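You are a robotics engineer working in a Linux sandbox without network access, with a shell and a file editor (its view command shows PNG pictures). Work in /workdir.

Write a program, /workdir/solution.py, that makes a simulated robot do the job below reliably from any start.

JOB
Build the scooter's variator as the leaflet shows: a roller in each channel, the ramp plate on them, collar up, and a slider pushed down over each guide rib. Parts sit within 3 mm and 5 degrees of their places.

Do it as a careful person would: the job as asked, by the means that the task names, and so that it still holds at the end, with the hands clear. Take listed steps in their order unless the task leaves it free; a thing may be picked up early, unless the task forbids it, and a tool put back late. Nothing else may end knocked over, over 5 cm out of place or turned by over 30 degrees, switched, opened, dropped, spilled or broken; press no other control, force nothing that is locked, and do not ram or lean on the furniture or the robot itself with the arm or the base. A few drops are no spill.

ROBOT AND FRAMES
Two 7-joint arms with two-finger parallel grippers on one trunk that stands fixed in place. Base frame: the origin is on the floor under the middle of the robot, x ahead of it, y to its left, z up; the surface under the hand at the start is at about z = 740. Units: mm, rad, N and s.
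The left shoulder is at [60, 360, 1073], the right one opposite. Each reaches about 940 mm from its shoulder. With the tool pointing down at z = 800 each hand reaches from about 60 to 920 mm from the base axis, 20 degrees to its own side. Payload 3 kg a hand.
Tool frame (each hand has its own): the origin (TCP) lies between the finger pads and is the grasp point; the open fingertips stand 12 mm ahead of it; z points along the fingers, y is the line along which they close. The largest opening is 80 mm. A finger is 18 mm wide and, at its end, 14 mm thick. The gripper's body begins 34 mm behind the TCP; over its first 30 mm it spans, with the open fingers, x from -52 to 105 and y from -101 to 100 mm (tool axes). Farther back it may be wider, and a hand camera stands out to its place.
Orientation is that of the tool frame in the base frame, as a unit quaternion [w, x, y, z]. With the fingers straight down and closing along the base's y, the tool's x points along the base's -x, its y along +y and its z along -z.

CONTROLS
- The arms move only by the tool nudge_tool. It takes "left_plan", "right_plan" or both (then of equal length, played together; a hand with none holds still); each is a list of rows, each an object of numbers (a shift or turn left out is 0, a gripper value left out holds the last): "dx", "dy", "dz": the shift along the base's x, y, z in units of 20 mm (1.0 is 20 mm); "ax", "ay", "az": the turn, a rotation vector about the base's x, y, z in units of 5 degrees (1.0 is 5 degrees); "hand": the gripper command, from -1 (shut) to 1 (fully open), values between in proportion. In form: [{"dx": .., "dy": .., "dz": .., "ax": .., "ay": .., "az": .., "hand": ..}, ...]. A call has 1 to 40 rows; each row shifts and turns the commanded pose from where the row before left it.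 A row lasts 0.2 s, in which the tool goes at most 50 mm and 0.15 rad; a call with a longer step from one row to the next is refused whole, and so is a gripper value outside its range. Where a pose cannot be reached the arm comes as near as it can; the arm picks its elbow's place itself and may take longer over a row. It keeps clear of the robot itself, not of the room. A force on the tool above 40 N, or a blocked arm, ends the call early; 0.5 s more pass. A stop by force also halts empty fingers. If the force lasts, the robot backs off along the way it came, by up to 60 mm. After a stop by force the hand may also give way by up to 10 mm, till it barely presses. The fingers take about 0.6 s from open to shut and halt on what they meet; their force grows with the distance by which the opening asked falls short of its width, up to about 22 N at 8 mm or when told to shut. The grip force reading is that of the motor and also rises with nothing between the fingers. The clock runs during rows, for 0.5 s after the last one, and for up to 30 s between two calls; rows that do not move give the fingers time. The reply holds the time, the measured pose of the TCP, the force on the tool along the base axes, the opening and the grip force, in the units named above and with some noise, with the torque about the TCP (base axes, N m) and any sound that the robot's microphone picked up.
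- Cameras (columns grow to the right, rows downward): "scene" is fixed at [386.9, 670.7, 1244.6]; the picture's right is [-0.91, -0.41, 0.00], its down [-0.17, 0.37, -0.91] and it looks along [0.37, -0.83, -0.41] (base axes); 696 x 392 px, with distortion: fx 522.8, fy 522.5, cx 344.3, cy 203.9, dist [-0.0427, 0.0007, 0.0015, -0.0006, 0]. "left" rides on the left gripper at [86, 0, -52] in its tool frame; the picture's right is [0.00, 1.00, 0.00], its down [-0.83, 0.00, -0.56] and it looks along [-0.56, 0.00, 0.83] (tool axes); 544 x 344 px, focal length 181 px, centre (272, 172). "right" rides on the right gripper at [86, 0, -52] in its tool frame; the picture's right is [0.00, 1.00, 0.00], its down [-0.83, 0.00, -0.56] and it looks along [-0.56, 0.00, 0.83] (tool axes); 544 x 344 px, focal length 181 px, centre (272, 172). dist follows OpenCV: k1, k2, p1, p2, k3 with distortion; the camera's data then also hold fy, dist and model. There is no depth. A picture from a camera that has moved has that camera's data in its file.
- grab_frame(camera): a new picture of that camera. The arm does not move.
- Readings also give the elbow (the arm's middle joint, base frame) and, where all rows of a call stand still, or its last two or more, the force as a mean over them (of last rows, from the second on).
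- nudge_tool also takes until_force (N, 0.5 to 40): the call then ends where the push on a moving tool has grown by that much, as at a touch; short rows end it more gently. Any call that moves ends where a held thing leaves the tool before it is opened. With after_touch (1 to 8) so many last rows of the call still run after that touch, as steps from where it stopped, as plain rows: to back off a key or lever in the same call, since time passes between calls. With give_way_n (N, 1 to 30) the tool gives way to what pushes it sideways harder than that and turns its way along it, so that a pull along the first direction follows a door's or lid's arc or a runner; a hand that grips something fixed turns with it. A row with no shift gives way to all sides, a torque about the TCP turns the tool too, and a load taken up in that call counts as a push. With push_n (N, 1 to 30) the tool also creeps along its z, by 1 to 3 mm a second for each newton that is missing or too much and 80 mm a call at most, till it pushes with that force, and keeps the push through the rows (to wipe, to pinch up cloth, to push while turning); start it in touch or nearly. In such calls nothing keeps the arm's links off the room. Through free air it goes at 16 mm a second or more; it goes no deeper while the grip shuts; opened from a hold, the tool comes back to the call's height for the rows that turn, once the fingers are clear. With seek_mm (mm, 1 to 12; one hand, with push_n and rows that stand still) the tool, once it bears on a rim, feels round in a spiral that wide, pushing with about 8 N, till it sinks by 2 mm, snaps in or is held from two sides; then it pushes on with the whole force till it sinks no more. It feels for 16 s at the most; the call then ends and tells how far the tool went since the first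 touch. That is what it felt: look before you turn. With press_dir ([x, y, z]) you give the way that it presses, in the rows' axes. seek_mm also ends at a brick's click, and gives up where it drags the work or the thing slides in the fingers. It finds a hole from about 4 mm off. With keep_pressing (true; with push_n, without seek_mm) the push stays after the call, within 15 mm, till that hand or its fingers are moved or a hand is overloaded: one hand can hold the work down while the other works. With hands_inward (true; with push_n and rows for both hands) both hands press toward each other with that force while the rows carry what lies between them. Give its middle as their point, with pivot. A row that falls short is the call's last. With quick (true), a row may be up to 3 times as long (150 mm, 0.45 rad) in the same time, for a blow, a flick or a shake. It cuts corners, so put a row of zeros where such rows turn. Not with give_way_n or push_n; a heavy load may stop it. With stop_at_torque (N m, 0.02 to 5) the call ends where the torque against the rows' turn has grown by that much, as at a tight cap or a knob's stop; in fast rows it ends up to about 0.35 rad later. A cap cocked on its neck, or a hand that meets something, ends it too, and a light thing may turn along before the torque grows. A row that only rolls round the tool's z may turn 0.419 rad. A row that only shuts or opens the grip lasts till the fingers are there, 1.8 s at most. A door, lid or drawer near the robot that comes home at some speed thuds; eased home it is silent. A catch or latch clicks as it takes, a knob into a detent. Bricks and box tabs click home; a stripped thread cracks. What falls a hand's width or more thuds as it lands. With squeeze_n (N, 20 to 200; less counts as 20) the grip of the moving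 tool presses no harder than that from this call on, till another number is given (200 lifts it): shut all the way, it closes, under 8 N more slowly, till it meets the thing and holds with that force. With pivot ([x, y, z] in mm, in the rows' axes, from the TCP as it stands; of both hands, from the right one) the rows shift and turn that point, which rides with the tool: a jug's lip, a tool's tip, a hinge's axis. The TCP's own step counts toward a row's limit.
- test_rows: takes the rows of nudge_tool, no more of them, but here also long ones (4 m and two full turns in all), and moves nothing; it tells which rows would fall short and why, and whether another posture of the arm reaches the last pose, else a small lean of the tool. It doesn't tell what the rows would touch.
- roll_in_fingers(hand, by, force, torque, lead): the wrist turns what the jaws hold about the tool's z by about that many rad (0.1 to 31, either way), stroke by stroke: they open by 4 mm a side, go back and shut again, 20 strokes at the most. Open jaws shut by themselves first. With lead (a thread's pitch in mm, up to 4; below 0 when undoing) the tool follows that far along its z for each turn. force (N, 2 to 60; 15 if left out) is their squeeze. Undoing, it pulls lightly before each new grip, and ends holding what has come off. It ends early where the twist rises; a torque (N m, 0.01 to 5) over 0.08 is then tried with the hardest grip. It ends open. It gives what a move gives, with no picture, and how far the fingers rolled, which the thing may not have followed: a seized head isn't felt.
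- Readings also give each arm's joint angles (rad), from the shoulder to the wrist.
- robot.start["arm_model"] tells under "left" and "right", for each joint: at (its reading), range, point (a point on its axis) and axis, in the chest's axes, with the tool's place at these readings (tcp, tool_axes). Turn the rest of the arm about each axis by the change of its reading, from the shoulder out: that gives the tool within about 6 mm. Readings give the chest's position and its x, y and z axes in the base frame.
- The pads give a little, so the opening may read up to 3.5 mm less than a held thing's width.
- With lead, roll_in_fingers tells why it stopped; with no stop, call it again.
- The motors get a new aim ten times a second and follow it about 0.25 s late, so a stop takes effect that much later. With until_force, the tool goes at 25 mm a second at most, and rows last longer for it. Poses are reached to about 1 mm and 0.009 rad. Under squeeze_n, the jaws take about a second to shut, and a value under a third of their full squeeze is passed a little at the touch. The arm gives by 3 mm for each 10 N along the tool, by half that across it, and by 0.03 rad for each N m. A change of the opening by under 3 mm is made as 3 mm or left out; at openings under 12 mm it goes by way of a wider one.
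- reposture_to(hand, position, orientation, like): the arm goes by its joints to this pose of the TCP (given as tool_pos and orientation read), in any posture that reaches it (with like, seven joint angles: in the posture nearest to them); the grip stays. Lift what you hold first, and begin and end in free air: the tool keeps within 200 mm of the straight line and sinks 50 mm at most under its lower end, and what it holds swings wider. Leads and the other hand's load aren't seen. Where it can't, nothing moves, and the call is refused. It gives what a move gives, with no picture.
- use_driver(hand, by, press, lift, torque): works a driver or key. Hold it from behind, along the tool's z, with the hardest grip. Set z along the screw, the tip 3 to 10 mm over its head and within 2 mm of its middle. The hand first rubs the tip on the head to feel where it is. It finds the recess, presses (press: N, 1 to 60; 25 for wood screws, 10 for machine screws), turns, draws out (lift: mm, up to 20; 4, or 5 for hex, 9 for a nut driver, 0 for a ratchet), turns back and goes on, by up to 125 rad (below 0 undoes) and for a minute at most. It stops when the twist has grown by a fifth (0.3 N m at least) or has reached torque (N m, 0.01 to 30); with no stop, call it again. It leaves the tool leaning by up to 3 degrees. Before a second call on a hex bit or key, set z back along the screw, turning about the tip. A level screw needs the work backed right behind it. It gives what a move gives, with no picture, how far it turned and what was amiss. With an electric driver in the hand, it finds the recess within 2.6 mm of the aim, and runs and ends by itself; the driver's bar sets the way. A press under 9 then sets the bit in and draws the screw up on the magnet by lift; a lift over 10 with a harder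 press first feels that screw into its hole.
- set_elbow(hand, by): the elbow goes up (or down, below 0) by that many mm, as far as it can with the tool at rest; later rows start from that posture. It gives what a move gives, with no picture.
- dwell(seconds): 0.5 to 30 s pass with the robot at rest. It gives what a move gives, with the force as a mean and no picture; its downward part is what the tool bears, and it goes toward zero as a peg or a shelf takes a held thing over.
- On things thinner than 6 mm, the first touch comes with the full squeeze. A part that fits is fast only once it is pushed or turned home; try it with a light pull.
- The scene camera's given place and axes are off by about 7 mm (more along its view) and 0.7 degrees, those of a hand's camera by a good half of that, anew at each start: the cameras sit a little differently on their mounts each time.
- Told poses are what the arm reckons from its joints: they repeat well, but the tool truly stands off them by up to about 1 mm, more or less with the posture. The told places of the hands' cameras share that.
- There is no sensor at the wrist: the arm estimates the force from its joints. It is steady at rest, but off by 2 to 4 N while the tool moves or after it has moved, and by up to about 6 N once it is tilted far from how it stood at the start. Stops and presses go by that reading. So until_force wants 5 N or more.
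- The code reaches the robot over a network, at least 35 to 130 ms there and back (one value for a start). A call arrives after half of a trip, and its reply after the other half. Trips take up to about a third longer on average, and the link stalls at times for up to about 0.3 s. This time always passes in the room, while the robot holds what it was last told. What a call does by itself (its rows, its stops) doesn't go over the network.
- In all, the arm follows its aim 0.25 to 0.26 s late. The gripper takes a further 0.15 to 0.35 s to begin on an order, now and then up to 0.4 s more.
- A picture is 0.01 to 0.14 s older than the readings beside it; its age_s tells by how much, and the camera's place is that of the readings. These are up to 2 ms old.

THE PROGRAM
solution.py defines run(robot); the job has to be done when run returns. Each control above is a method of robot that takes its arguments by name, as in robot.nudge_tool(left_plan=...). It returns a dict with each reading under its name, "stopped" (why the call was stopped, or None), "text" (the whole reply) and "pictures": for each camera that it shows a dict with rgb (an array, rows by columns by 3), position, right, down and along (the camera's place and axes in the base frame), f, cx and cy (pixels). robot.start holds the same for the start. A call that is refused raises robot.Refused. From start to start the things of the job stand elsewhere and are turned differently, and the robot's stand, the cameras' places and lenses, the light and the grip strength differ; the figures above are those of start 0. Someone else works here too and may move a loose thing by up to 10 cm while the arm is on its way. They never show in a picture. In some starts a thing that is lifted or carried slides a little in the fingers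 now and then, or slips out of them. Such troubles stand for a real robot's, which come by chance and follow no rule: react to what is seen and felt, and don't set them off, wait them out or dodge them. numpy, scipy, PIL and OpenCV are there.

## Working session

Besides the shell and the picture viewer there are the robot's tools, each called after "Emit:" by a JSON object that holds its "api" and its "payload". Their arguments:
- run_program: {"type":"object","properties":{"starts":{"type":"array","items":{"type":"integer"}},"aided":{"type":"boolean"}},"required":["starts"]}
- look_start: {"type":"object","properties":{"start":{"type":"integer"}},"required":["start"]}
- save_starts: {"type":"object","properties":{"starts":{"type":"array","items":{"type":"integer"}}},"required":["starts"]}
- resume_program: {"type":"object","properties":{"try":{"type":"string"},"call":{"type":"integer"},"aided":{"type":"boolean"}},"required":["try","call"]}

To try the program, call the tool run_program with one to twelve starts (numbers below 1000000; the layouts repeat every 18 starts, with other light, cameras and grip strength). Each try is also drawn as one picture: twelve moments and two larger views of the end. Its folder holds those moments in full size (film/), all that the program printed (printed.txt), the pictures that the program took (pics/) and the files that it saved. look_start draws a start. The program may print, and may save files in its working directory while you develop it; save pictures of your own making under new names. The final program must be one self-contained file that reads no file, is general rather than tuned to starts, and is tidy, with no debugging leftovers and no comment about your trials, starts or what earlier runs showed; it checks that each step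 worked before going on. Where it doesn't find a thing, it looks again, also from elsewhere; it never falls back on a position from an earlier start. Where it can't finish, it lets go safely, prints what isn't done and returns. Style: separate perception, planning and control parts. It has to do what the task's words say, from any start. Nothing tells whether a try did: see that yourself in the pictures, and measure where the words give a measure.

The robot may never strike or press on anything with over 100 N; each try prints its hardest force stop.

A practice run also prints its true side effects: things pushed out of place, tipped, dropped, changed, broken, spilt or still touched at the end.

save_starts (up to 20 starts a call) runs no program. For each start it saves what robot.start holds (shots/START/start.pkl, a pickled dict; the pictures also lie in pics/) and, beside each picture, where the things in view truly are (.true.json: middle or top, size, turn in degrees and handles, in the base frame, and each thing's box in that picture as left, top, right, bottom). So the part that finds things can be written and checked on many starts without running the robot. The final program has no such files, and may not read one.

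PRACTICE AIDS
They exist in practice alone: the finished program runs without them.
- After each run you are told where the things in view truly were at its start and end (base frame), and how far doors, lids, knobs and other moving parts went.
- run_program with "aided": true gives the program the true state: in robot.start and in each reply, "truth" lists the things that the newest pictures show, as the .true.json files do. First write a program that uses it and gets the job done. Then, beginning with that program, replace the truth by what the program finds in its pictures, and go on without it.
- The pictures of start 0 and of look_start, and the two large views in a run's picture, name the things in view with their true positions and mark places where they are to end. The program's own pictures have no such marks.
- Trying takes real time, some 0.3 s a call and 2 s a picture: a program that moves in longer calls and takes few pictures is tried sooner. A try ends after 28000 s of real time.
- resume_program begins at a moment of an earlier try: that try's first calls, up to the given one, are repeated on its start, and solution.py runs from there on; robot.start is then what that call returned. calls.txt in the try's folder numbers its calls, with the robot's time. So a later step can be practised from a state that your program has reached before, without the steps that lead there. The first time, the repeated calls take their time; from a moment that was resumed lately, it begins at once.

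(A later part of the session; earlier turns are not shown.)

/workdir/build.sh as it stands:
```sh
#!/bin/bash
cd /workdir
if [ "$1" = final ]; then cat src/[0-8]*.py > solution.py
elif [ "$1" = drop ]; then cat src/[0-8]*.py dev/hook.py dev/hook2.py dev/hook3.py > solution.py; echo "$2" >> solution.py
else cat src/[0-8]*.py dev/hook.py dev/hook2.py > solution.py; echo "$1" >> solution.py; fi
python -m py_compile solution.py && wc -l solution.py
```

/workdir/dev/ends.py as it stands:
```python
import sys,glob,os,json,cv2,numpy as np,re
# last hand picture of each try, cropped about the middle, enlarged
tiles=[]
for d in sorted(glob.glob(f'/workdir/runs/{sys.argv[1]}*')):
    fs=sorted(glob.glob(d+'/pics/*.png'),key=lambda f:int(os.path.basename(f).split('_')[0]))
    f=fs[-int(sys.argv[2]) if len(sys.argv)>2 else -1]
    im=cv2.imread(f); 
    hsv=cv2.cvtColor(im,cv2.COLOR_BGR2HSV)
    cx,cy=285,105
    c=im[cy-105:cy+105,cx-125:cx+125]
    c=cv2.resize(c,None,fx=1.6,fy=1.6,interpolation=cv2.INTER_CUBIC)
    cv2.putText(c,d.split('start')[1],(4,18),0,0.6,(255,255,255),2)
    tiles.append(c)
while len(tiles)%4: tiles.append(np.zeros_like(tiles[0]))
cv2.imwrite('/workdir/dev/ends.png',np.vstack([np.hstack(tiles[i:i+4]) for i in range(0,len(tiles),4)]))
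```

View /workdir/runs/058_start343/film.png

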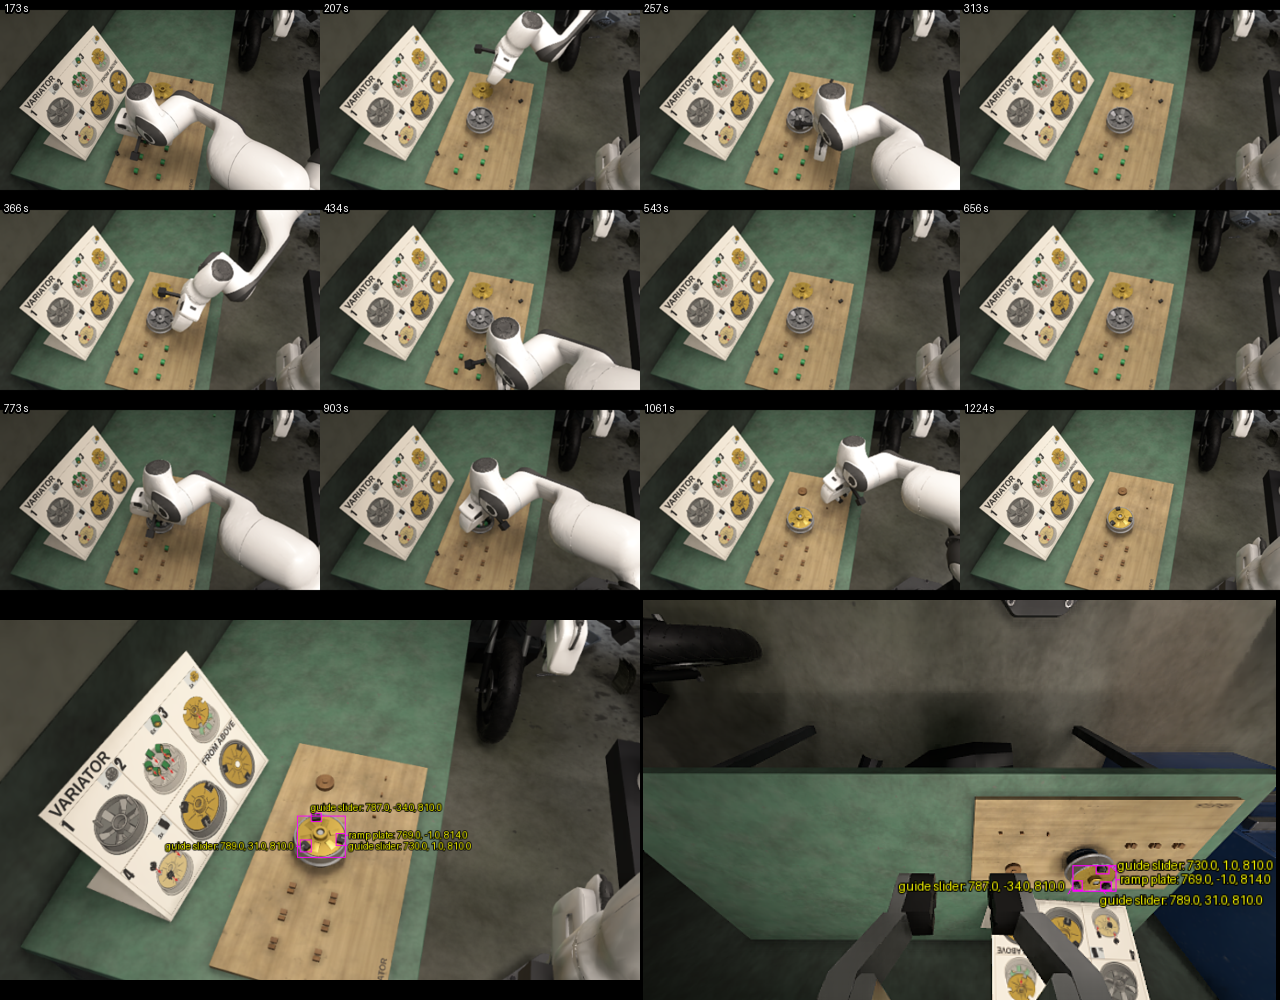

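```bash
cd /workdir && ./build.sh final && diff dev/final_054.py solution.py | grep "^>" | cut -c3-; awk 'length>120' solution.py | wc -l
```

```text
2183 solution.py
NEARBY, FAR_AND_WIDE = (300, 560), (300, 1200)      # how far around the board's middle things are looked for
        overview = Overview(views, self.board, self.board[:2, 3], NEARBY)
        self.leaflet = find_leaflet(overview, self.board)
        self.stands, self.loose, self.seated, self.vain_places = [], [], {}, []
        self.map_room(views, NEARBY)

    def map_room(self, views, extent):
        """Notes the bench as far as these views show it, and the places on it where parts are to be looked for."""
        self.extent, overview = extent, Overview(views, self.board, self.board[:2, 3], extent)
        room = find_bench(overview, self.board) + self.leaflet
    def clutter(self, *without):
        return self.stands + [(SHAPES[part.kind], part.pose) for part in self.loose if part not in without]

        return self.assembly() + self.clutter(*without)
        overview = Overview(views, self.board, self.board[:2, 3], self.extent)
    CORNER, CELLS = np.array([350.0, -1200.0]), (850, 2400)
def plan_path(side, stops, terrain, gaps, load=None, margin=10.0):
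    """The poses from stop to stop, in one arch that is no higher than the hand and the points of its load need."""
    poses = np.vstack([crossing(side, start, end) for start, end in zip(stops, stops[1:])])
        poses[1:-1, 2, 3] = poses[[0, -1], 2, 3].min()
def plan_carry(side, start, end, scene, gap, kind, held):
    """The path with a part in hand. A roller is kept over bare board, as from an edge it would bounce and roll far."""
    terrain, load = scene.terrain(), load_points(kind, held)
    paths = [plan_path(side, [start, end], terrain, [gap], load)]
    if kind == "roller":
        stops = np.array([shift(*offset) @ start for offset in box_corners(*[range(-100, 101, 20)] * 2, [0])])
        paths += [plan_path(side, [start, stop, end], terrain, [gap], load)
                  for stop in stops[np.isfinite(posture_cost(side, stops))]]
    bumps = Terrain(scene.clutter())

    def hazard(path):
        places = np.array([start, *path, end]) @ held[:, 3]
        points = np.linspace(places[:-1], places[1:], 6)
        from_rim = np.abs(np.linalg.norm(points[..., :2] - scene.pulley[:2, 3], axis=-1) - RIM_OUTSIDE)
        edges = sum((bumps.height(points, near) > 0) | (from_rim < near) | ~on_board(scene.board, points, -4 * near)
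                    for near in (10, 18))
        falls = np.mean(edges * np.maximum(points[..., 2] - scene.board[2, 3], 0), 0)
        return np.linalg.norm(np.diff(places, axis=0), axis=1) @ (1 + falls / 8)

    return min(paths, key=hazard)


            arm.follow(plan_path(arm.side, [arm.aim, goal], self.terrain(), [arm.gap]), goal, tolerance=ROUGHLY)
        if arm.load:
            path = plan_carry(arm.side, arm.aim, goal, self.scene, arm.gap, arm.load.kind, arm.load.held)
        else:
            path = plan_path(arm.side, [arm.aim, goal], self.terrain(), [arm.gap, gap or arm.gap])
    def look_down(self, side, eye):
        return self.look_from(side, plan_top_view(side, self.arms[side].aim, eye, self.terrain(), WIDEST))

    def scour(self, views):
        """Adds views along the bench, outward on either side, as far as it is seen to go on and the arm reaches."""
        scene = self.scene
        for side, outward in zip(SIDES, np.array([(0, 1, 0), (0, -1, 0)])):
            with contextlib.suppress(Setback):
                for distance in range(400, FAR_AND_WIDE[1], 170):
                    eye = scene.board[:3, 3] + (-50, 0, 210) + distance * outward
                    if not 0 < scene.ground.height(eye + 100 * outward) < scene.board[2, 3]:
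                        break
                    views.append(self.look_down(side, eye))
                    scene.map_room(views, FAR_AND_WIDE)

        side = self.busy_side()
        views = [self.look_down(side, self.scene.pulley[:3, 3] + (0, offset, RIM_TOP + 105))
                 for offset in ((-28, 28) if side == "right" else (28, -28))]
        self.scene.check_seats(views)
        """Finds all the parts; if some are missing, it looks again from elsewhere, and at last all along the bench."""
        for far in (False, False, True):
            if far:
                self.scour(views)
0
```

Emit:
{"api": "run_program", "payload": {"starts": [348,349,350,351,352,353,354,355,356,357,358,359]}}

```text
start 348: the program ran to its end; ended at 682 s after 346 calls; force stops 0; side effects: none; picture: runs/059_start348/film.png
truly, at the start (base frame, mm): roller weight middle [799.0, 155.0, 768.0], turned -90.0 degrees; roller weight middle [799.0, 100.0, 768.0], turned -90.0 degrees; roller weight middle [799.0, 45.0, 768.0], turned -90.0 degrees; roller weight middle [719.0, 155.0, 768.0], turned -90.0 degrees; roller weight middle [719.0, 100.0, 768.0], turned -90.0 degrees; roller weight middle [719.0, 45.0, 768.0], turned -90.0 degrees; ramp plate middle [804.0, -215.0, 771.0], turned -50.0 degrees; guide slider middle [691.0, -53.0, 762.0], turned 131.0 degrees; guide slider middle [621.0, 117.0, 762.0], turned -10.0 degrees; guide slider middle [620.0, -311.0, 762.0], turned -130.0 degrees; variator pulley middle [769.0, -50.0, 799.0], turned -90.0 degrees; variator board middle [744.0, -50.0, 780.0], turned -90.0 degrees
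truly, at the end (base frame, mm): ramp plate middle [769.0, -50.0, 814.0], turned 151.0 degrees; guide slider middle [732.0, -50.0, 810.0], turned -179.0 degrees; guide slider middle [788.0, -16.0, 810.0], turned 61.0 degrees; guide slider middle [789.0, -83.0, 810.0], turned -59.0 degrees
The variator is built.

start 349: the program ran to its end; ended at 739 s after 368 calls; force stops 0; side effects: none; picture: runs/059_start349/film.png
truly, at the start (base frame, mm): roller weight middle [799.0, 155.0, 768.0], turned -90.0 degrees; roller weight middle [799.0, 100.0, 768.0], turned -90.0 degrees; roller weight middle [799.0, 45.0, 768.0], turned -90.0 degrees; roller weight middle [719.0, 155.0, 768.0], turned -90.0 degrees; roller weight middle [719.0, 100.0, 768.0], turned -90.0 degrees; roller weight middle [719.0, 45.0, 768.0], turned -90.0 degrees; ramp plate middle [804.0, -215.0, 771.0], turned -50.0 degrees; guide slider middle [630.0, -305.0, 762.0], turned -102.0 degrees; guide slider middle [890.0, -214.0, 762.0], turned -31.0 degrees; guide slider middle [575.0, -68.0, 746.0], turned -12.0 degrees; variator pulley middle [769.0, -50.0, 799.0], turned -90.0 degrees
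truly, at the end (base frame, mm): roller weight middle [746.0, -37.0, 798.0], turned -29.0 degrees; roller weight middle [791.0, -63.0, 798.0], turned -30.0 degrees; roller weight middle [746.0, -64.0, 798.0], turned -150.0 degrees; roller weight middle [791.0, -37.0, 798.0], turned -150.0 degrees; roller weight middle [769.0, -24.0, 798.0], turned -89.0 degrees; roller weight middle [769.0, -76.0, 798.0], turned -90.0 degrees; ramp plate middle [769.0, -50.0, 814.0], turned 30.0 degrees; guide slider middle [731.0, -50.0, 810.0], turned -180.0 degrees; guide slider middle [788.0, -83.0, 810.0], turned -60.0 degrees; guide slider middle [788.0, -17.0, 810.0], turned 60.0 degrees
The variator is built.

start 350: the program ran to its end; ended at 785 s after 399 calls; force stops 0; side effects: none; picture: runs/059_start350/film.png
truly, at the start (base frame, mm): roller weight middle [799.0, 55.0, 768.0], turned -90.0 degrees; roller weight middle [799.0, 0.0, 768.0], turned -90.0 degrees; roller weight middle [799.0, -55.0, 768.0], turned -90.0 degrees; roller weight middle [719.0, 55.0, 768.0], turned -90.0 degrees; roller weight middle [719.0, 0.0, 768.0], turned -90.0 degrees; roller weight middle [719.0, -55.0, 768.0], turned -90.0 degrees; ramp plate middle [804.0, -315.0, 771.0], turned -50.0 degrees; guide slider middle [564.0, -408.0, 748.0], turned 108.0 degrees; guide slider middle [710.0, -410.0, 762.0], turned -64.0 degrees; guide slider middle [670.0, -24.0, 762.0], turned 154.0 degrees; variator pulley middle [769.0, -150.0, 799.0], turned -90.0 degrees; variator board middle [744.0, -150.0, 780.0], turned -90.0 degrees
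truly, at the end (base frame, mm): roller weight middle [769.0, -176.0, 798.0], turned -89.0 degrees; ramp plate middle [769.0, -150.0, 814.0], turned 30.0 degrees; guide slider middle [787.0, -182.0, 810.0], turned -59.0 degrees; guide slider middle [730.0, -150.0, 810.0], turned 179.0 degrees; guide slider middle [788.0, -117.0, 810.0], turned 60.0 degrees
The variator is built.

start 351: the program ran to its end; ended at 668 s after 337 calls; force stops 0; side effects: none; picture: runs/059_start351/film.png
truly, at the start (base frame, mm): roller weight middle [799.0, 205.0, 768.0], turned -90.0 degrees; roller weight middle [799.0, 150.0, 768.0], turned -90.0 degrees; roller weight middle [799.0, 95.0, 768.0], turned -90.0 degrees; roller weight middle [719.0, 205.0, 768.0], turned -90.0 degrees; roller weight middle [719.0, 150.0, 768.0], turned -90.0 degrees; roller weight middle [719.0, 95.0, 768.0], turned -90.0 degrees; ramp plate middle [804.0, -165.0, 771.0], turned -50.0 degrees; guide slider middle [676.0, 25.0, 762.0], turned -31.0 degrees; guide slider middle [617.0, -256.0, 762.0], turned -175.0 degrees; guide slider middle [699.0, -161.0, 762.0], turned 7.0 degrees; variator pulley middle [769.0, 0.0, 799.0], turned -90.0 degrees; variator board middle [744.0, 0.0, 780.0], turned -90.0 degrees
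truly, at the end (base frame, mm): ramp plate middle [769.0, -1.0, 814.0], turned 30.0 degrees; guide slider middle [788.0, 33.0, 810.0], turned 61.0 degrees; guide slider middle [788.0, -34.0, 810.0], turned -59.0 degrees; guide slider middle [731.0, -1.0, 810.0], turned -179.0 degrees
The variator is built.

start 352: the program ran to its end; ended at 751 s after 350 calls; force stops 0; side effects: none; picture: runs/059_start352/film.png
truly, at the start (base frame, mm): roller weight middle [799.0, 205.0, 768.0], turned -90.0 degrees; roller weight middle [799.0, 150.0, 768.0], turned -90.0 degrees; roller weight middle [799.0, 95.0, 768.0], turned -90.0 degrees; roller weight middle [719.0, 205.0, 768.0], turned -90.0 degrees; roller weight middle [719.0, 150.0, 768.0], turned -90.0 degrees; roller weight middle [719.0, 95.0, 768.0], turned -90.0 degrees; ramp plate middle [804.0, -165.0, 771.0], turned -50.0 degrees; guide slider middle [765.0, 72.0, 762.0], turned -124.0 degrees; guide slider middle [667.0, -119.0, 762.0], turned -172.0 degrees; guide slider middle [887.0, -46.0, 762.0], turned -33.0 degrees; variator pulley middle [769.0, 0.0, 799.0], turned -90.0 degrees; variator board middle [744.0, 0.0, 780.0], turned -90.0 degrees
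truly, at the end (base frame, mm): ramp plate middle [770.0, 0.0, 814.0], turned -91.0 degrees; guide slider middle [788.0, -34.0, 810.0], turned -61.0 degrees; guide slider middle [732.0, 0.0, 810.0], turned 179.0 degrees; guide slider middle [789.0, 33.0, 810.0], turned 59.0 degrees
The variator is built.

start 353: the program ran to its end; ended at 858 s after 438 calls; force stops 0; side effects: none; picture: runs/059_start353/film.png
truly, at the start (base frame, mm): roller weight middle [799.0, 155.0, 768.0], turned -90.0 degrees; roller weight middle [799.0, 100.0, 768.0], turned -90.0 degrees; roller weight middle [799.0, 45.0, 768.0], turned -90.0 degrees; roller weight middle [719.0, 155.0, 768.0], turned -90.0 degrees; roller weight middle [719.0, 100.0, 768.0], turned -90.0 degrees; roller weight middle [719.0, 45.0, 768.0], turned -90.0 degrees; ramp plate middle [804.0, -215.0, 771.0], turned -50.0 degrees; guide slider middle [628.0, -40.0, 762.0], turned 155.0 degrees; guide slider middle [860.0, -20.0, 762.0], turned -97.0 degrees; guide slider middle [639.0, -173.0, 762.0], turned -102.0 degrees
truly, at the end (base frame, mm): ramp plate middle [769.0, -50.0, 814.0], turned 30.0 degrees; guide slider middle [788.0, -83.0, 810.0], turned -60.0 degrees; guide slider middle [788.0, -17.0, 810.0], turned 61.0 degrees; guide slider middle [732.0, -50.0, 810.0], turned -179.0 degrees
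The variator is built.

start 354: the program ran to its end; ended at 714 s after 354 calls; force stops 0; side effects: none; picture: runs/059_start354/film.png
truly, at the start (base frame, mm): roller weight middle [799.0, 155.0, 768.0], turned -90.0 degrees; roller weight middle [799.0, 100.0, 768.0], turned -90.0 degrees; roller weight middle [799.0, 45.0, 768.0], turned -90.0 degrees; roller weight middle [719.0, 155.0, 768.0], turned -90.0 degrees; roller weight middle [719.0, 100.0, 768.0], turned -90.0 degrees; roller weight middle [719.0, 45.0, 768.0], turned -90.0 degrees; ramp plate middle [804.0, -215.0, 771.0], turned -50.0 degrees; guide slider middle [868.0, 69.0, 762.0], turned 10.0 degrees; guide slider middle [721.0, -187.0, 762.0], turned -164.0 degrees; guide slider middle [821.0, -308.0, 762.0], turned -154.0 degrees; variator pulley middle [769.0, -50.0, 799.0], turned -90.0 degrees; variator board middle [744.0, -50.0, 780.0], turned -90.0 degrees
truly, at the end (base frame, mm): ramp plate middle [769.0, -50.0, 814.0], turned 150.0 degrees; guide slider middle [788.0, -16.0, 810.0], turned 60.0 degrees; guide slider middle [731.0, -50.0, 810.0], turned 180.0 degrees; guide slider middle [788.0, -82.0, 810.0], turned -60.0 degrees
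The variator is built.

start 355: the program ran to its end; ended at 853 s after 416 calls; force stops 0; side effects: none; picture: runs/059_start355/film.png
truly, at the start (base frame, mm): roller weight middle [799.0, 105.0, 768.0], turned -90.0 degrees; roller weight middle [799.0, 50.0, 768.0], turned -90.0 degrees; roller weight middle [799.0, -5.0, 768.0], turned -90.0 degrees; roller weight middle [719.0, 105.0, 768.0], turned -90.0 degrees; roller weight middle [719.0, 50.0, 768.0], turned -90.0 degrees; roller weight middle [719.0, -5.0, 768.0], turned -90.0 degrees; ramp plate middle [804.0, -265.0, 771.0], turned -50.0 degrees; guide slider middle [622.0, 21.0, 762.0], turned -105.0 degrees; guide slider middle [631.0, -74.0, 762.0], turned 100.0 degrees; guide slider middle [909.0, -231.0, 746.0], turned -135.0 degrees; variator pulley middle [769.0, -100.0, 799.0], turned -90.0 degrees; variator board middle [744.0, -100.0, 780.0], turned -90.0 degrees
truly, at the end (base frame, mm): roller weight middle [746.0, -88.0, 798.0], turned -31.0 degrees; roller weight middle [791.0, -87.0, 798.0], turned -151.0 degrees; ramp plate middle [769.0, -100.0, 814.0], turned -90.0 degrees; guide slider middle [788.0, -132.0, 810.0], turned -60.0 degrees; guide slider middle [731.0, -100.0, 810.0], turned -180.0 degrees; guide slider middle [788.0, -66.0, 810.0], turned 60.0 degrees
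The variator is built.

start 356: the program ran to its end; ended at 889 s after 440 calls; force stops 0; side effects: none; picture: runs/059_start356/film.png
truly, at the start (base frame, mm): roller weight middle [799.0, 205.0, 768.0], turned -90.0 degrees; roller weight middle [799.0, 150.0, 768.0], turned -90.0 degrees; roller weight middle [799.0, 95.0, 768.0], turned -90.0 degrees; roller weight middle [719.0, 205.0, 768.0], turned -90.0 degrees; roller weight middle [719.0, 150.0, 768.0], turned -90.0 degrees; roller weight middle [719.0, 95.0, 768.0], turned -90.0 degrees; ramp plate middle [804.0, -165.0, 771.0], turned -50.0 degrees; guide slider middle [643.0, -150.0, 762.0], turned 60.0 degrees; guide slider middle [640.0, -199.0, 762.0], turned 47.0 degrees; guide slider middle [644.0, -263.0, 762.0], turned -60.0 degrees; variator pulley middle [769.0, 0.0, 799.0], turned -90.0 degrees; variator board middle [744.0, 0.0, 780.0], turned -90.0 degrees
truly, at the end (base frame, mm): ramp plate middle [769.0, -1.0, 814.0], turned -90.0 degrees; guide slider middle [788.0, 32.0, 810.0], turned 60.0 degrees; guide slider middle [730.0, 0.0, 810.0], turned 179.0 degrees; guide slider middle [788.0, -33.0, 810.0], turned -60.0 degrees
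Setback: the roller slipped out of the fingers.
Setback: the slider did not go down its rib.
The variator is built.

start 357: the program ran to its end; ended at 1039 s after 514 calls; force stops 0; side effects: none; picture: runs/059_start357/film.png
truly, at the start (base frame, mm): roller weight middle [799.0, 55.0, 768.0], turned -90.0 degrees; roller weight middle [799.0, 0.0, 768.0], turned -90.0 degrees; roller weight middle [799.0, -55.0, 768.0], turned -90.0 degrees; roller weight middle [719.0, 55.0, 768.0], turned -90.0 degrees; roller weight middle [719.0, 0.0, 768.0], turned -90.0 degrees; roller weight middle [719.0, -55.0, 768.0], turned -90.0 degrees; ramp plate middle [804.0, -315.0, 771.0], turned -50.0 degrees; guide slider middle [686.0, -103.0, 762.0], turned -46.0 degrees; guide slider middle [662.0, -164.0, 762.0], turned 121.0 degrees; guide slider middle [632.0, -332.0, 762.0], turned -29.0 degrees
truly, at the end (base frame, mm): roller weight middle [784.0, -130.0, 798.0], turned -131.0 degrees; roller weight middle [749.0, -171.0, 798.0], turned -130.0 degrees; ramp plate middle [767.0, -150.0, 814.0], turned -70.0 degrees; guide slider middle [796.0, -174.0, 810.0], turned -41.0 degrees; guide slider middle [731.0, -163.0, 810.0], turned -161.0 degrees; guide slider middle [773.0, -112.0, 810.0], turned 80.0 degrees; variator pulley middle [766.0, -150.0, 799.0], turned -70.0 degrees
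Setback: the roller does not sit in its place.
Setback: the fingers did not get hold of the roller.
The variator is built.

start 358: the program ran to its end; ended at 769 s after 381 calls; force stops 0; side effects: none; picture: runs/059_start358/film.png
truly, at the start (base frame, mm): roller weight middle [799.0, 255.0, 768.0], turned -90.0 degrees; roller weight middle [799.0, 200.0, 768.0], turned -90.0 degrees; roller weight middle [799.0, 145.0, 768.0], turned -90.0 degrees; roller weight middle [719.0, 255.0, 768.0], turned -90.0 degrees; roller weight middle [719.0, 200.0, 768.0], turned -90.0 degrees; roller weight middle [719.0, 145.0, 768.0], turned -90.0 degrees; ramp plate middle [804.0, -115.0, 771.0], turned -50.0 degrees; guide slider middle [869.0, 41.0, 762.0], turned -125.0 degrees; guide slider middle [825.0, -207.0, 762.0], turned 69.0 degrees; guide slider middle [599.0, -55.0, 762.0], turned -27.0 degrees; variator pulley middle [769.0, 50.0, 799.0], turned -90.0 degrees; variator board middle [744.0, 50.0, 780.0], turned -90.0 degrees
truly, at the end (base frame, mm): ramp plate middle [769.0, 50.0, 814.0], turned -91.0 degrees; guide slider middle [788.0, 16.0, 810.0], turned -61.0 degrees; guide slider middle [731.0, 50.0, 810.0], turned 179.0 degrees; guide slider middle [788.0, 82.0, 810.0], turned 59.0 degrees
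The variator is built.

start 359: the program ran to its end; ended at 868 s after 429 calls; force stops 0; side effects: none; picture: runs/059_start359/film.png
truly, at the start (base frame, mm): roller weight middle [799.0, 155.0, 768.0], turned -90.0 degrees; roller weight middle [799.0, 100.0, 768.0], turned -90.0 degrees; roller weight middle [799.0, 45.0, 768.0], turned -90.0 degrees; roller weight middle [719.0, 155.0, 768.0], turned -90.0 degrees; roller weight middle [719.0, 100.0, 768.0], turned -90.0 degrees; roller weight middle [719.0, 45.0, 768.0], turned -90.0 degrees; ramp plate middle [804.0, -215.0, 771.0], turned -50.0 degrees; guide slider middle [601.0, -79.0, 762.0], turned 143.0 degrees; guide slider middle [639.0, -17.0, 762.0], turned 66.0 degrees; guide slider middle [586.0, 21.0, 748.0], turned 176.0 degrees; variator pulley middle [769.0, -50.0, 799.0], turned -90.0 degrees; variator board middle [744.0, -50.0, 780.0], turned -90.0 degrees
truly, at the end (base frame, mm): ramp plate middle [769.0, -50.0, 814.0], turned 30.0 degrees; guide slider middle [731.0, -51.0, 810.0], turned -179.0 degrees; guide slider middle [788.0, -82.0, 810.0], turned -60.0 degrees; guide slider middle [787.0, -16.0, 810.0], turned 61.0 degrees
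The variator is built.
```

```bash
cd /workdir && cp solution.py dev/final_059.py && wc solution.py && ls runs | tail -15 && timeout 200 python dev/ends.py 059 && timeout 200 python dev/rolls.py 059; cat runs/059_start357/printed.txt
```

```text
  2183  12989 111171 solution.py
056_start343
057_start347
058_start343
059_start348
059_start349
059_start350
059_start351
059_start352
059_start353
059_start354
059_start355
059_start356
059_start357
059_start358
059_start359
Setback: the roller does not sit in its place.
Setback: the fingers did not get hold of the roller.
The variator is built.
```

View /workdir/dev/ends.png

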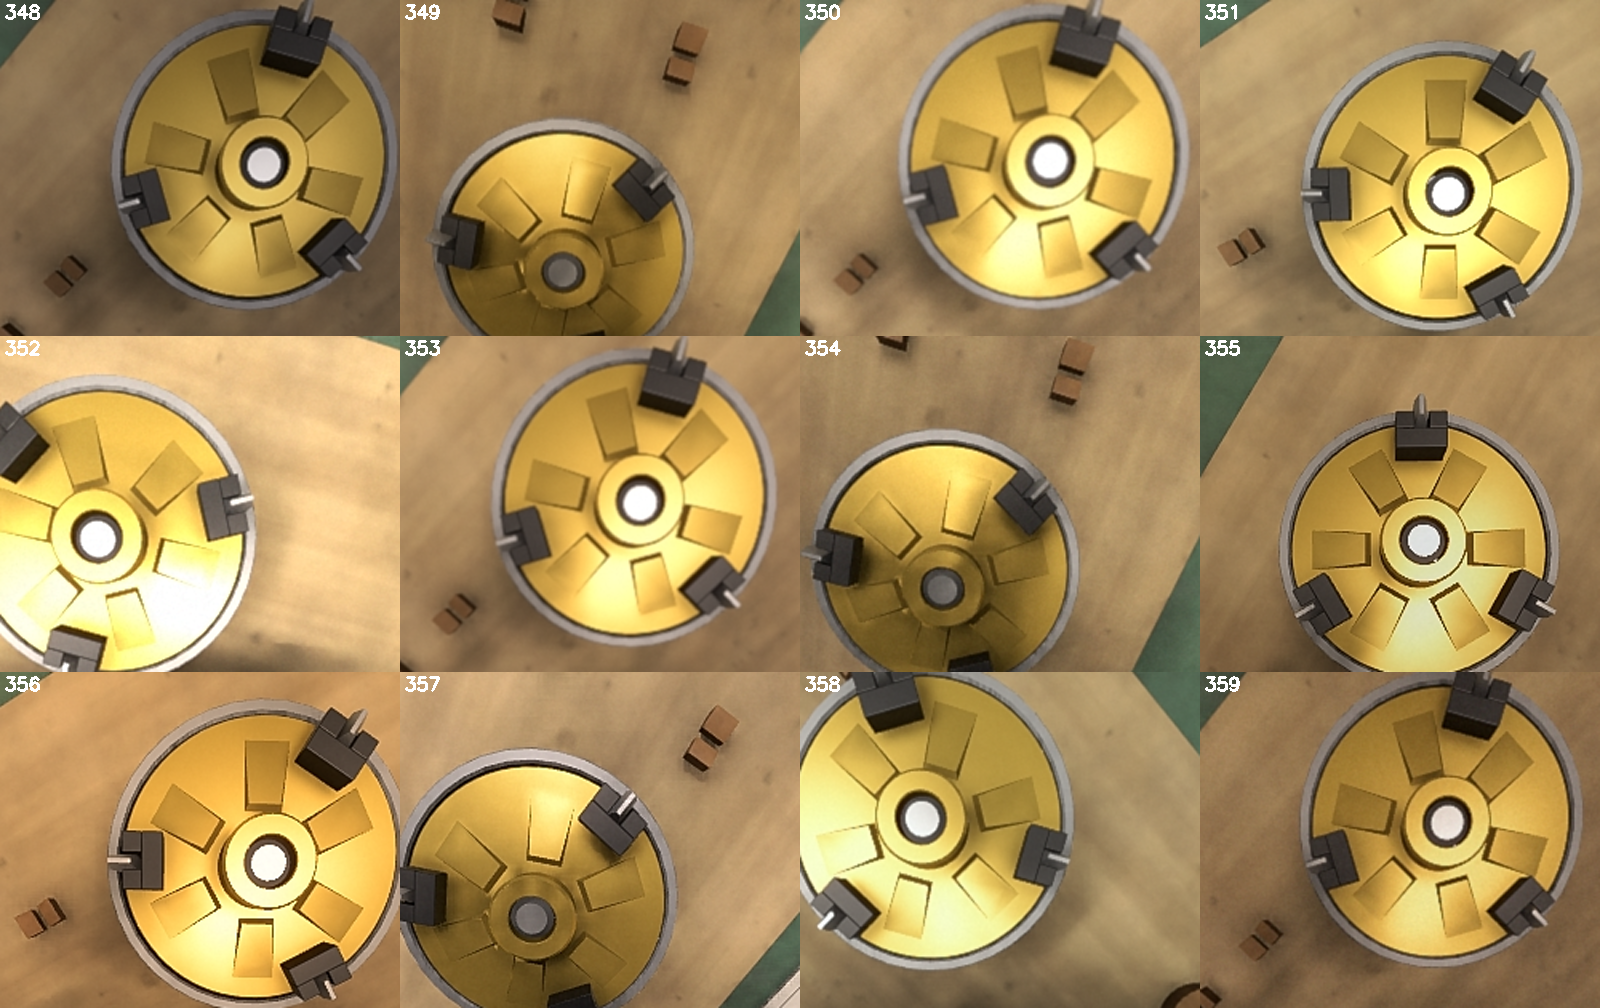

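View /workdir/dev/rolls.png

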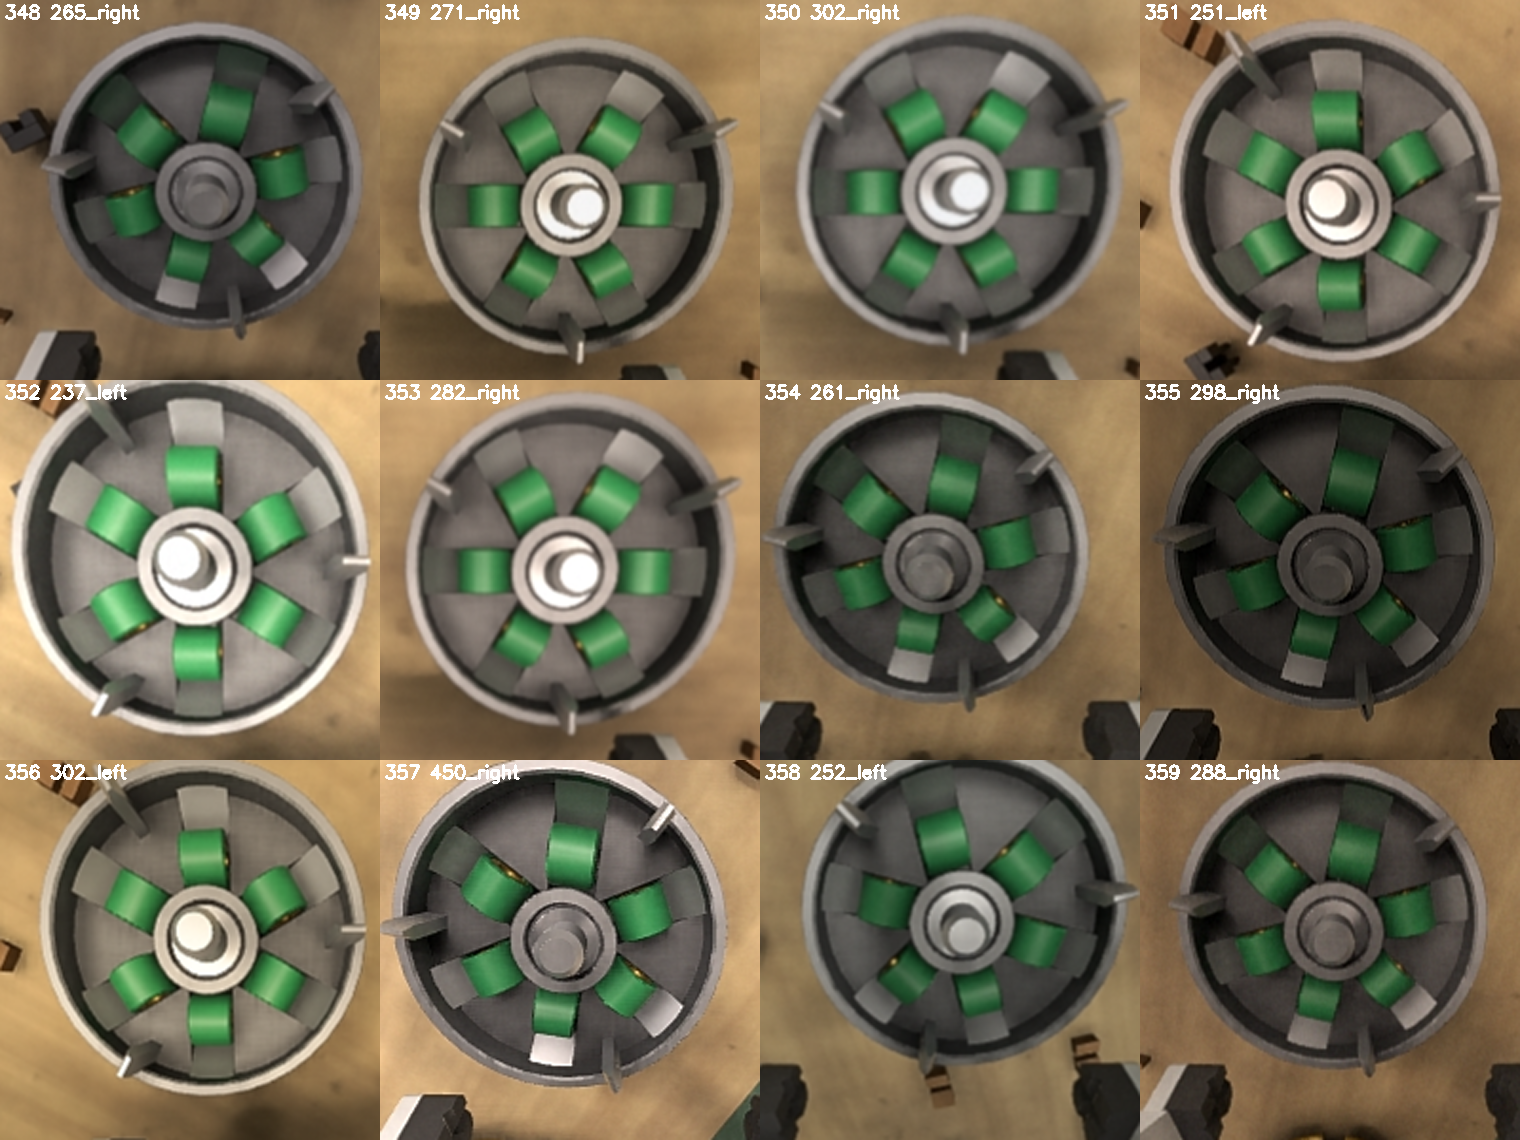

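```bash
cd /workdir && ls runs/059_start357 runs/059_start357/pics | head -150; cat dev/t93.py; wc -l runs/059_start357/calls.txt; head -5 runs/059_start357/calls.txt | cut -c1-300
```

```text
runs/059_start357:
calls.txt
film
film.png
pics
printed.txt
solution.py

runs/059_start357/pics:
000_left.json
000_left.png
000_right.json
000_right.png
000_scene.json
000_scene.png
005_left.json
005_left.png
010_right.json
010_right.png
014_right.json
014_right.png
017_right.json
017_right.png
022_right.json
022_right.png
027_right.json
027_right.png
033_left.json
033_left.png
038_left.json
038_left.png
042_left.json
042_left.png
045_left.json
045_left.png
049_left.json
049_left.png
052_left.json
052_left.png
056_left.json
056_left.png
059_left.json
059_left.png
063_left.json
063_left.png
066_left.json
066_left.png
074_right.json
074_right.png
077_right.json
077_right.png
081_right.json
081_right.png
084_right.json
084_right.png
089_right.json
089_right.png
092_right.json
092_right.png
096_right.json
096_right.png
099_right.json
099_right.png
104_right.json
104_right.png
113_right.json
113_right.png
120_right.json
120_right.png
124_right.json
124_right.png
133_right.json
133_right.png
140_right.json
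140_right.png
143_right.json
143_right.png
147_right.json
147_right.png
150_right.json
150_right.png
159_right.json
159_right.png
167_right.json
167_right.png
170_right.json
170_right.png
173_right.json
173_right.png
177_right.json
177_right.png
187_right.json
187_right.png
201_right.json
201_right.png
205_right.json
205_right.png
208_right.json
208_right.png
213_right.json
213_right.png
216_right.json
216_right.png
219_right.json
219_right.png
223_right.json
223_right.png
226_right.json
226_right.png
229_right.json
229_right.png
235_left.json
235_left.png
238_left.json
238_left.png
242_left.json
242_left.png
245_left.json
245_left.png
249_left.json
249_left.png
259_left.json
259_left.png
263_left.json
263_left.png
270_right.json
270_right.png
273_right.json
273_right.png
276_right.json
276_right.png
279_right.json
279_right.png
282_right.json
282_right.png
286_right.json
286_right.png
290_left.json
290_left.png
293_left.json
293_left.png
298_right.json
298_right.png
301_right.json
301_right.png
305_right.json
305_right.png
311_right.json
311_right.png
320_right.json
import sys; sys.path.insert(0,'/workdir/dev')
from lib import *
d=sys.argv[1]; lo=int(sys.argv[2])
for f in pics(d):
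    v=picview(f); n=int(os.path.basename(f)[:3])
    if n>lo: print(os.path.basename(f)[:5], v.tool[:3,3].round(0).astype(int).tolist(), '%.0f/%.0f'%(yaw_of(v.tool@turn('y',180)),lean_of(v.tool)),end=' | ')
print()
514 runs/059_start357/calls.txt
1 2.1 s nudge_tool
2 4.9 s nudge_tool
3 6.0 s dwell
4 6.1 s grab_frame
5 9.9 s nudge_tool
```

```bash
cd /workdir && python dev/t93.py runs/059_start357 100; ls src; wc -l src/*.py
```

```text
104_r [799, -1, 809] -90/-40 | 113_r [786, -158, 831] -30/0 | 120_r [786, -159, 847] -30/0 | 124_r [798, -49, 808] 90/5 | 133_r [769, -171, 833] 90/-0 | 140_r [769, -171, 850] 90/-0 | 143_r [656, 41, 795] 160/0 | 147_r [679, 107, 795] 160/-0 | 150_r [719, 50, 807] 91/-0 | 159_r [769, -127, 831] 90/-0 | 167_r [768, -126, 848] 90/-0 | 170_r [655, 9, 795] 140/-0 | 173_r [700, 62, 795] 140/0 | 177_r [719, 7, 808] 90/0 | 187_r [748, -160, 834] 30/5 | 201_r [744, -163, 846] 30/5 | 205_r [779, -215, 823] -75/-35 | 208_r [804, -181, 842] -60/-15 | 213_r [776, -215, 822] -75/-35 | 216_r [800, -180, 842] -60/-15 | 219_r [672, -268, 870] -0/-20 | 223_r [672, -78, 871] -0/-20 | 226_r [749, -78, 866] -180/-25 | 229_r [749, -269, 866] 180/-25 | 235_l [672, 111, 871] 0/-20 | 238_l [750, 111, 866] 180/-25 | 242_l [694, -109, 813] 160/-15 | 245_l [671, -175, 813] 160/-15 | 249_l [738, -161, 841] -174/-23 | 259_l [711, -122, 831] -180/-25 | 263_l [710, -177, 831] 180/-25 | 270_r [711, -408, 872] -0/-20 | 273_r [712, -218, 871] -0/-20 | 276_r [712, -28, 871] 0/-20 | 279_r [790, -28, 866] 180/-25 | 282_r [789, -218, 866] -180/-25 | 286_r [789, -408, 866] -180/-25 | 290_l [851, 80, 817] -20/24 | 293_l [826, 14, 816] -20/24 | 298_r [810, -204, 847] 0/12 | 301_r [810, -134, 848] -0/12 | 305_r [747, -166, 838] 39/15 | 311_r [746, -167, 829] 42/15 | 320_r [688,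 74, 791] 40/0 | 323_r [733, 20, 792] 40/-0 | 327_r [793, -224, 830] -60/-25 | 330_r [800, -181, 842] -60/-15 | 334_r [790, -40, 815] 40/12 | 337_r [745, 14, 814] 40/12 | 340_r [718, -59, 808] 90/-0 | 349_r [743, -145, 835] 171/0 | 358_r [744, -145, 851] 171/-0 | 363_l [798, 54, 805] -91/5 | 377_l [680, -52, 796] -160/-1 | 380_l [656, 13, 795] -160/0 | 385_r [790, -11, 814] 20/12 | 388_r [767, 56, 814] 20/12 | 391_r [718, -3, 809] 89/0 | 399_r [779, -132, 834] 51/-0 | 406_r [779, -131, 849] 51/0 | 410_r [669, 11, 793] -50/-38 | 423_r [636, -130, 790] -40/0 | 426_r [679, -76, 789] -40/-0 | 430_r [616, -59, 803] 89/-0 | 438_r [752, -165, 834] 51/-0 | 444_r [752, -165, 850] 51/-0 | 447_r [794, -226, 831] -60/-25 | 450_r [800, -180, 842] -60/-15 | 454_r [804, -313, 807] 130/-0 | 461_r [765, -148, 869] 111/0 | 470_r [765, -148, 854] 111/-0 | 474_r [710, -176, 830] -180/-25 | 478_r [711, -106, 830] 165/-25 | 482_r [623, -112, 789] 160/-0 | 485_r [599, -177, 789] 160/0 | 489_r [655, -155, 801] -59/22 | 496_r [722, -165, 859] 20/23 | 507_r [722, -165, 854] 21/23 | 510_r [632, -329, 800] -29/-0 | 517_r [772, -112, 857] 81/0 | 527_r [773, -110, 853] 80/-0 | 530_r [730, -54, 789] 80/0 | 533_r [661, -42, 789] 80/0 | 537_r [686, -101, 802] -46/0 | 545_r [796, -173, 858] -40/-0 | 555_r [794, -172, 854] -41/-0 | 558_r [794, -225, 830] -60/-25 | 561_r [801, -180, 840] -60/-15 | 
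00_head.py
10_shapes.py
20_vision.py
30_finding.py
40_scene.py
50_planning.py
55_routes.py
70_control.py
80_job.py
    85 src/00_head.py
   252 src/10_shapes.py
   197 src/20_vision.py
   140 src/30_finding.py
   454 src/40_scene.py
   269 src/50_planning.py
   319 src/55_routes.py
   128 src/70_control.py
   339 src/80_job.py
  2183 total
```

View /workdir/runs/059_start357/film.png

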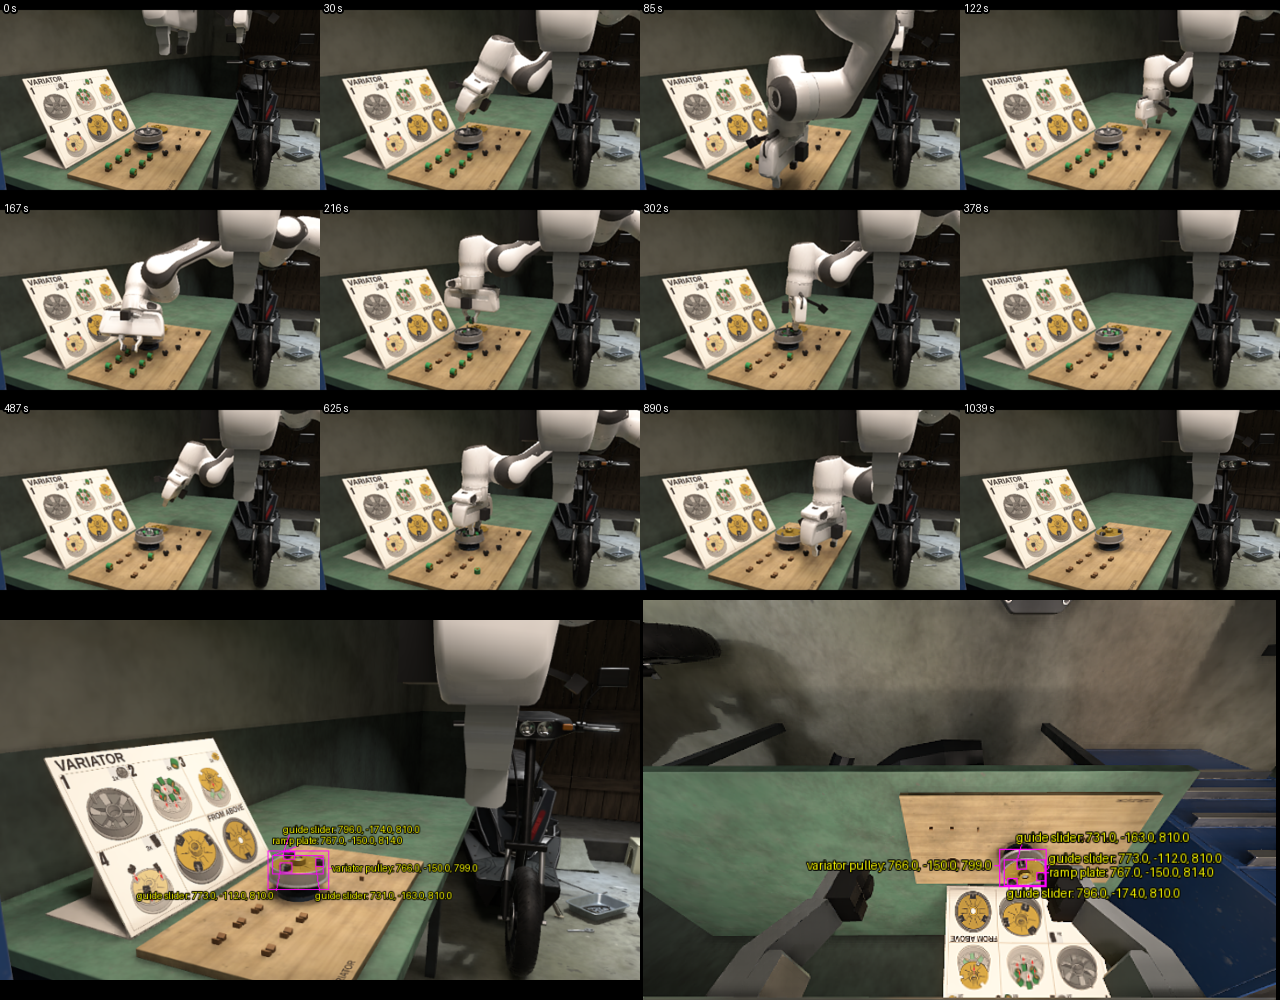

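```bash
cd /workdir && cat > dev/t103.py <<'E'
import sys,cv2,numpy as np,glob
d=sys.argv[1]; ims=[]
for n in sys.argv[2:]:
    f=glob.glob(f'{d}/pics/{int(n):03d}_*.png')[0]
    im=cv2.imread(f); cv2.putText(im,n,(4,20),0,0.7,(255,255,255),2); ims.append(im)
while len(ims)%3: ims.append(np.zeros_like(ims[0]))
cv2.imwrite('dev/o.png',np.vstack([np.hstack(ims[i:i+3]) for i in range(0,len(ims),3)]))
E
python dev/t103.py runs/059_start357 167 187 201 205 208 216 249 298 305 311 327 330; sed -n 170,200p runs/059_start357/calls.txt; sed -n 268,296p runs/059_start357/calls.txt
```

```text
170 318.6 s nudge_tool
171 319.8 s dwell
172 319.9 s grab_frame
173 327.1 s nudge_tool
174 328.8 s nudge_tool
175 329.9 s dwell
176 330.0 s grab_frame
177 332.4 s nudge_tool
178 333.5 s dwell
179 333.6 s grab_frame
180 340.2 s nudge_tool
181 342.6 s nudge_tool
182 343.7 s dwell
183 343.8 s grab_frame
184 346.2 s nudge_tool
185 347.3 s dwell
186 347.4 s grab_frame
187 354.5 s nudge_tool
188 355.6 s dwell
189 355.7 s grab_frame
190 358.5 s nudge_tool
191 359.6 s dwell
192 359.7 s grab_frame
193 366.2 s nudge_tool
194 367.3 s dwell
195 367.4 s grab_frame
196 370.1 s nudge_tool
197 371.2 s dwell
198 371.4 s grab_frame
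199 377.9 s nudge_tool
200 380.0 s reposture_to
268 540.0 s grab_frame
269 541.3 s nudge_tool
270 543.1 s nudge_tool
271 544.5 s nudge_tool
272 546.5 s nudge_tool
273 547.5 s dwell
274 547.6 s grab_frame
275 554.3 s nudge_tool
276 555.5 s nudge_tool
277 558.1 s nudge_tool
278 559.5 s nudge_tool
279 561.5 s nudge_tool
280 565.4 s nudge_tool
281 566.5 s dwell
282 566.5 s grab_frame
283 568.5 s nudge_tool
284 569.6 s dwell
285 569.7 s grab_frame
286 576.2 s nudge_tool
287 577.6 s nudge_tool
288 578.7 s dwell
289 578.8 s grab_frame
290 581.0 s nudge_tool
291 582.1 s dwell
292 582.1 s grab_frame
293 592.7 s nudge_tool
294 593.8 s dwell
295 593.9 s grab_frame
296 595.8 s nudge_tool
```

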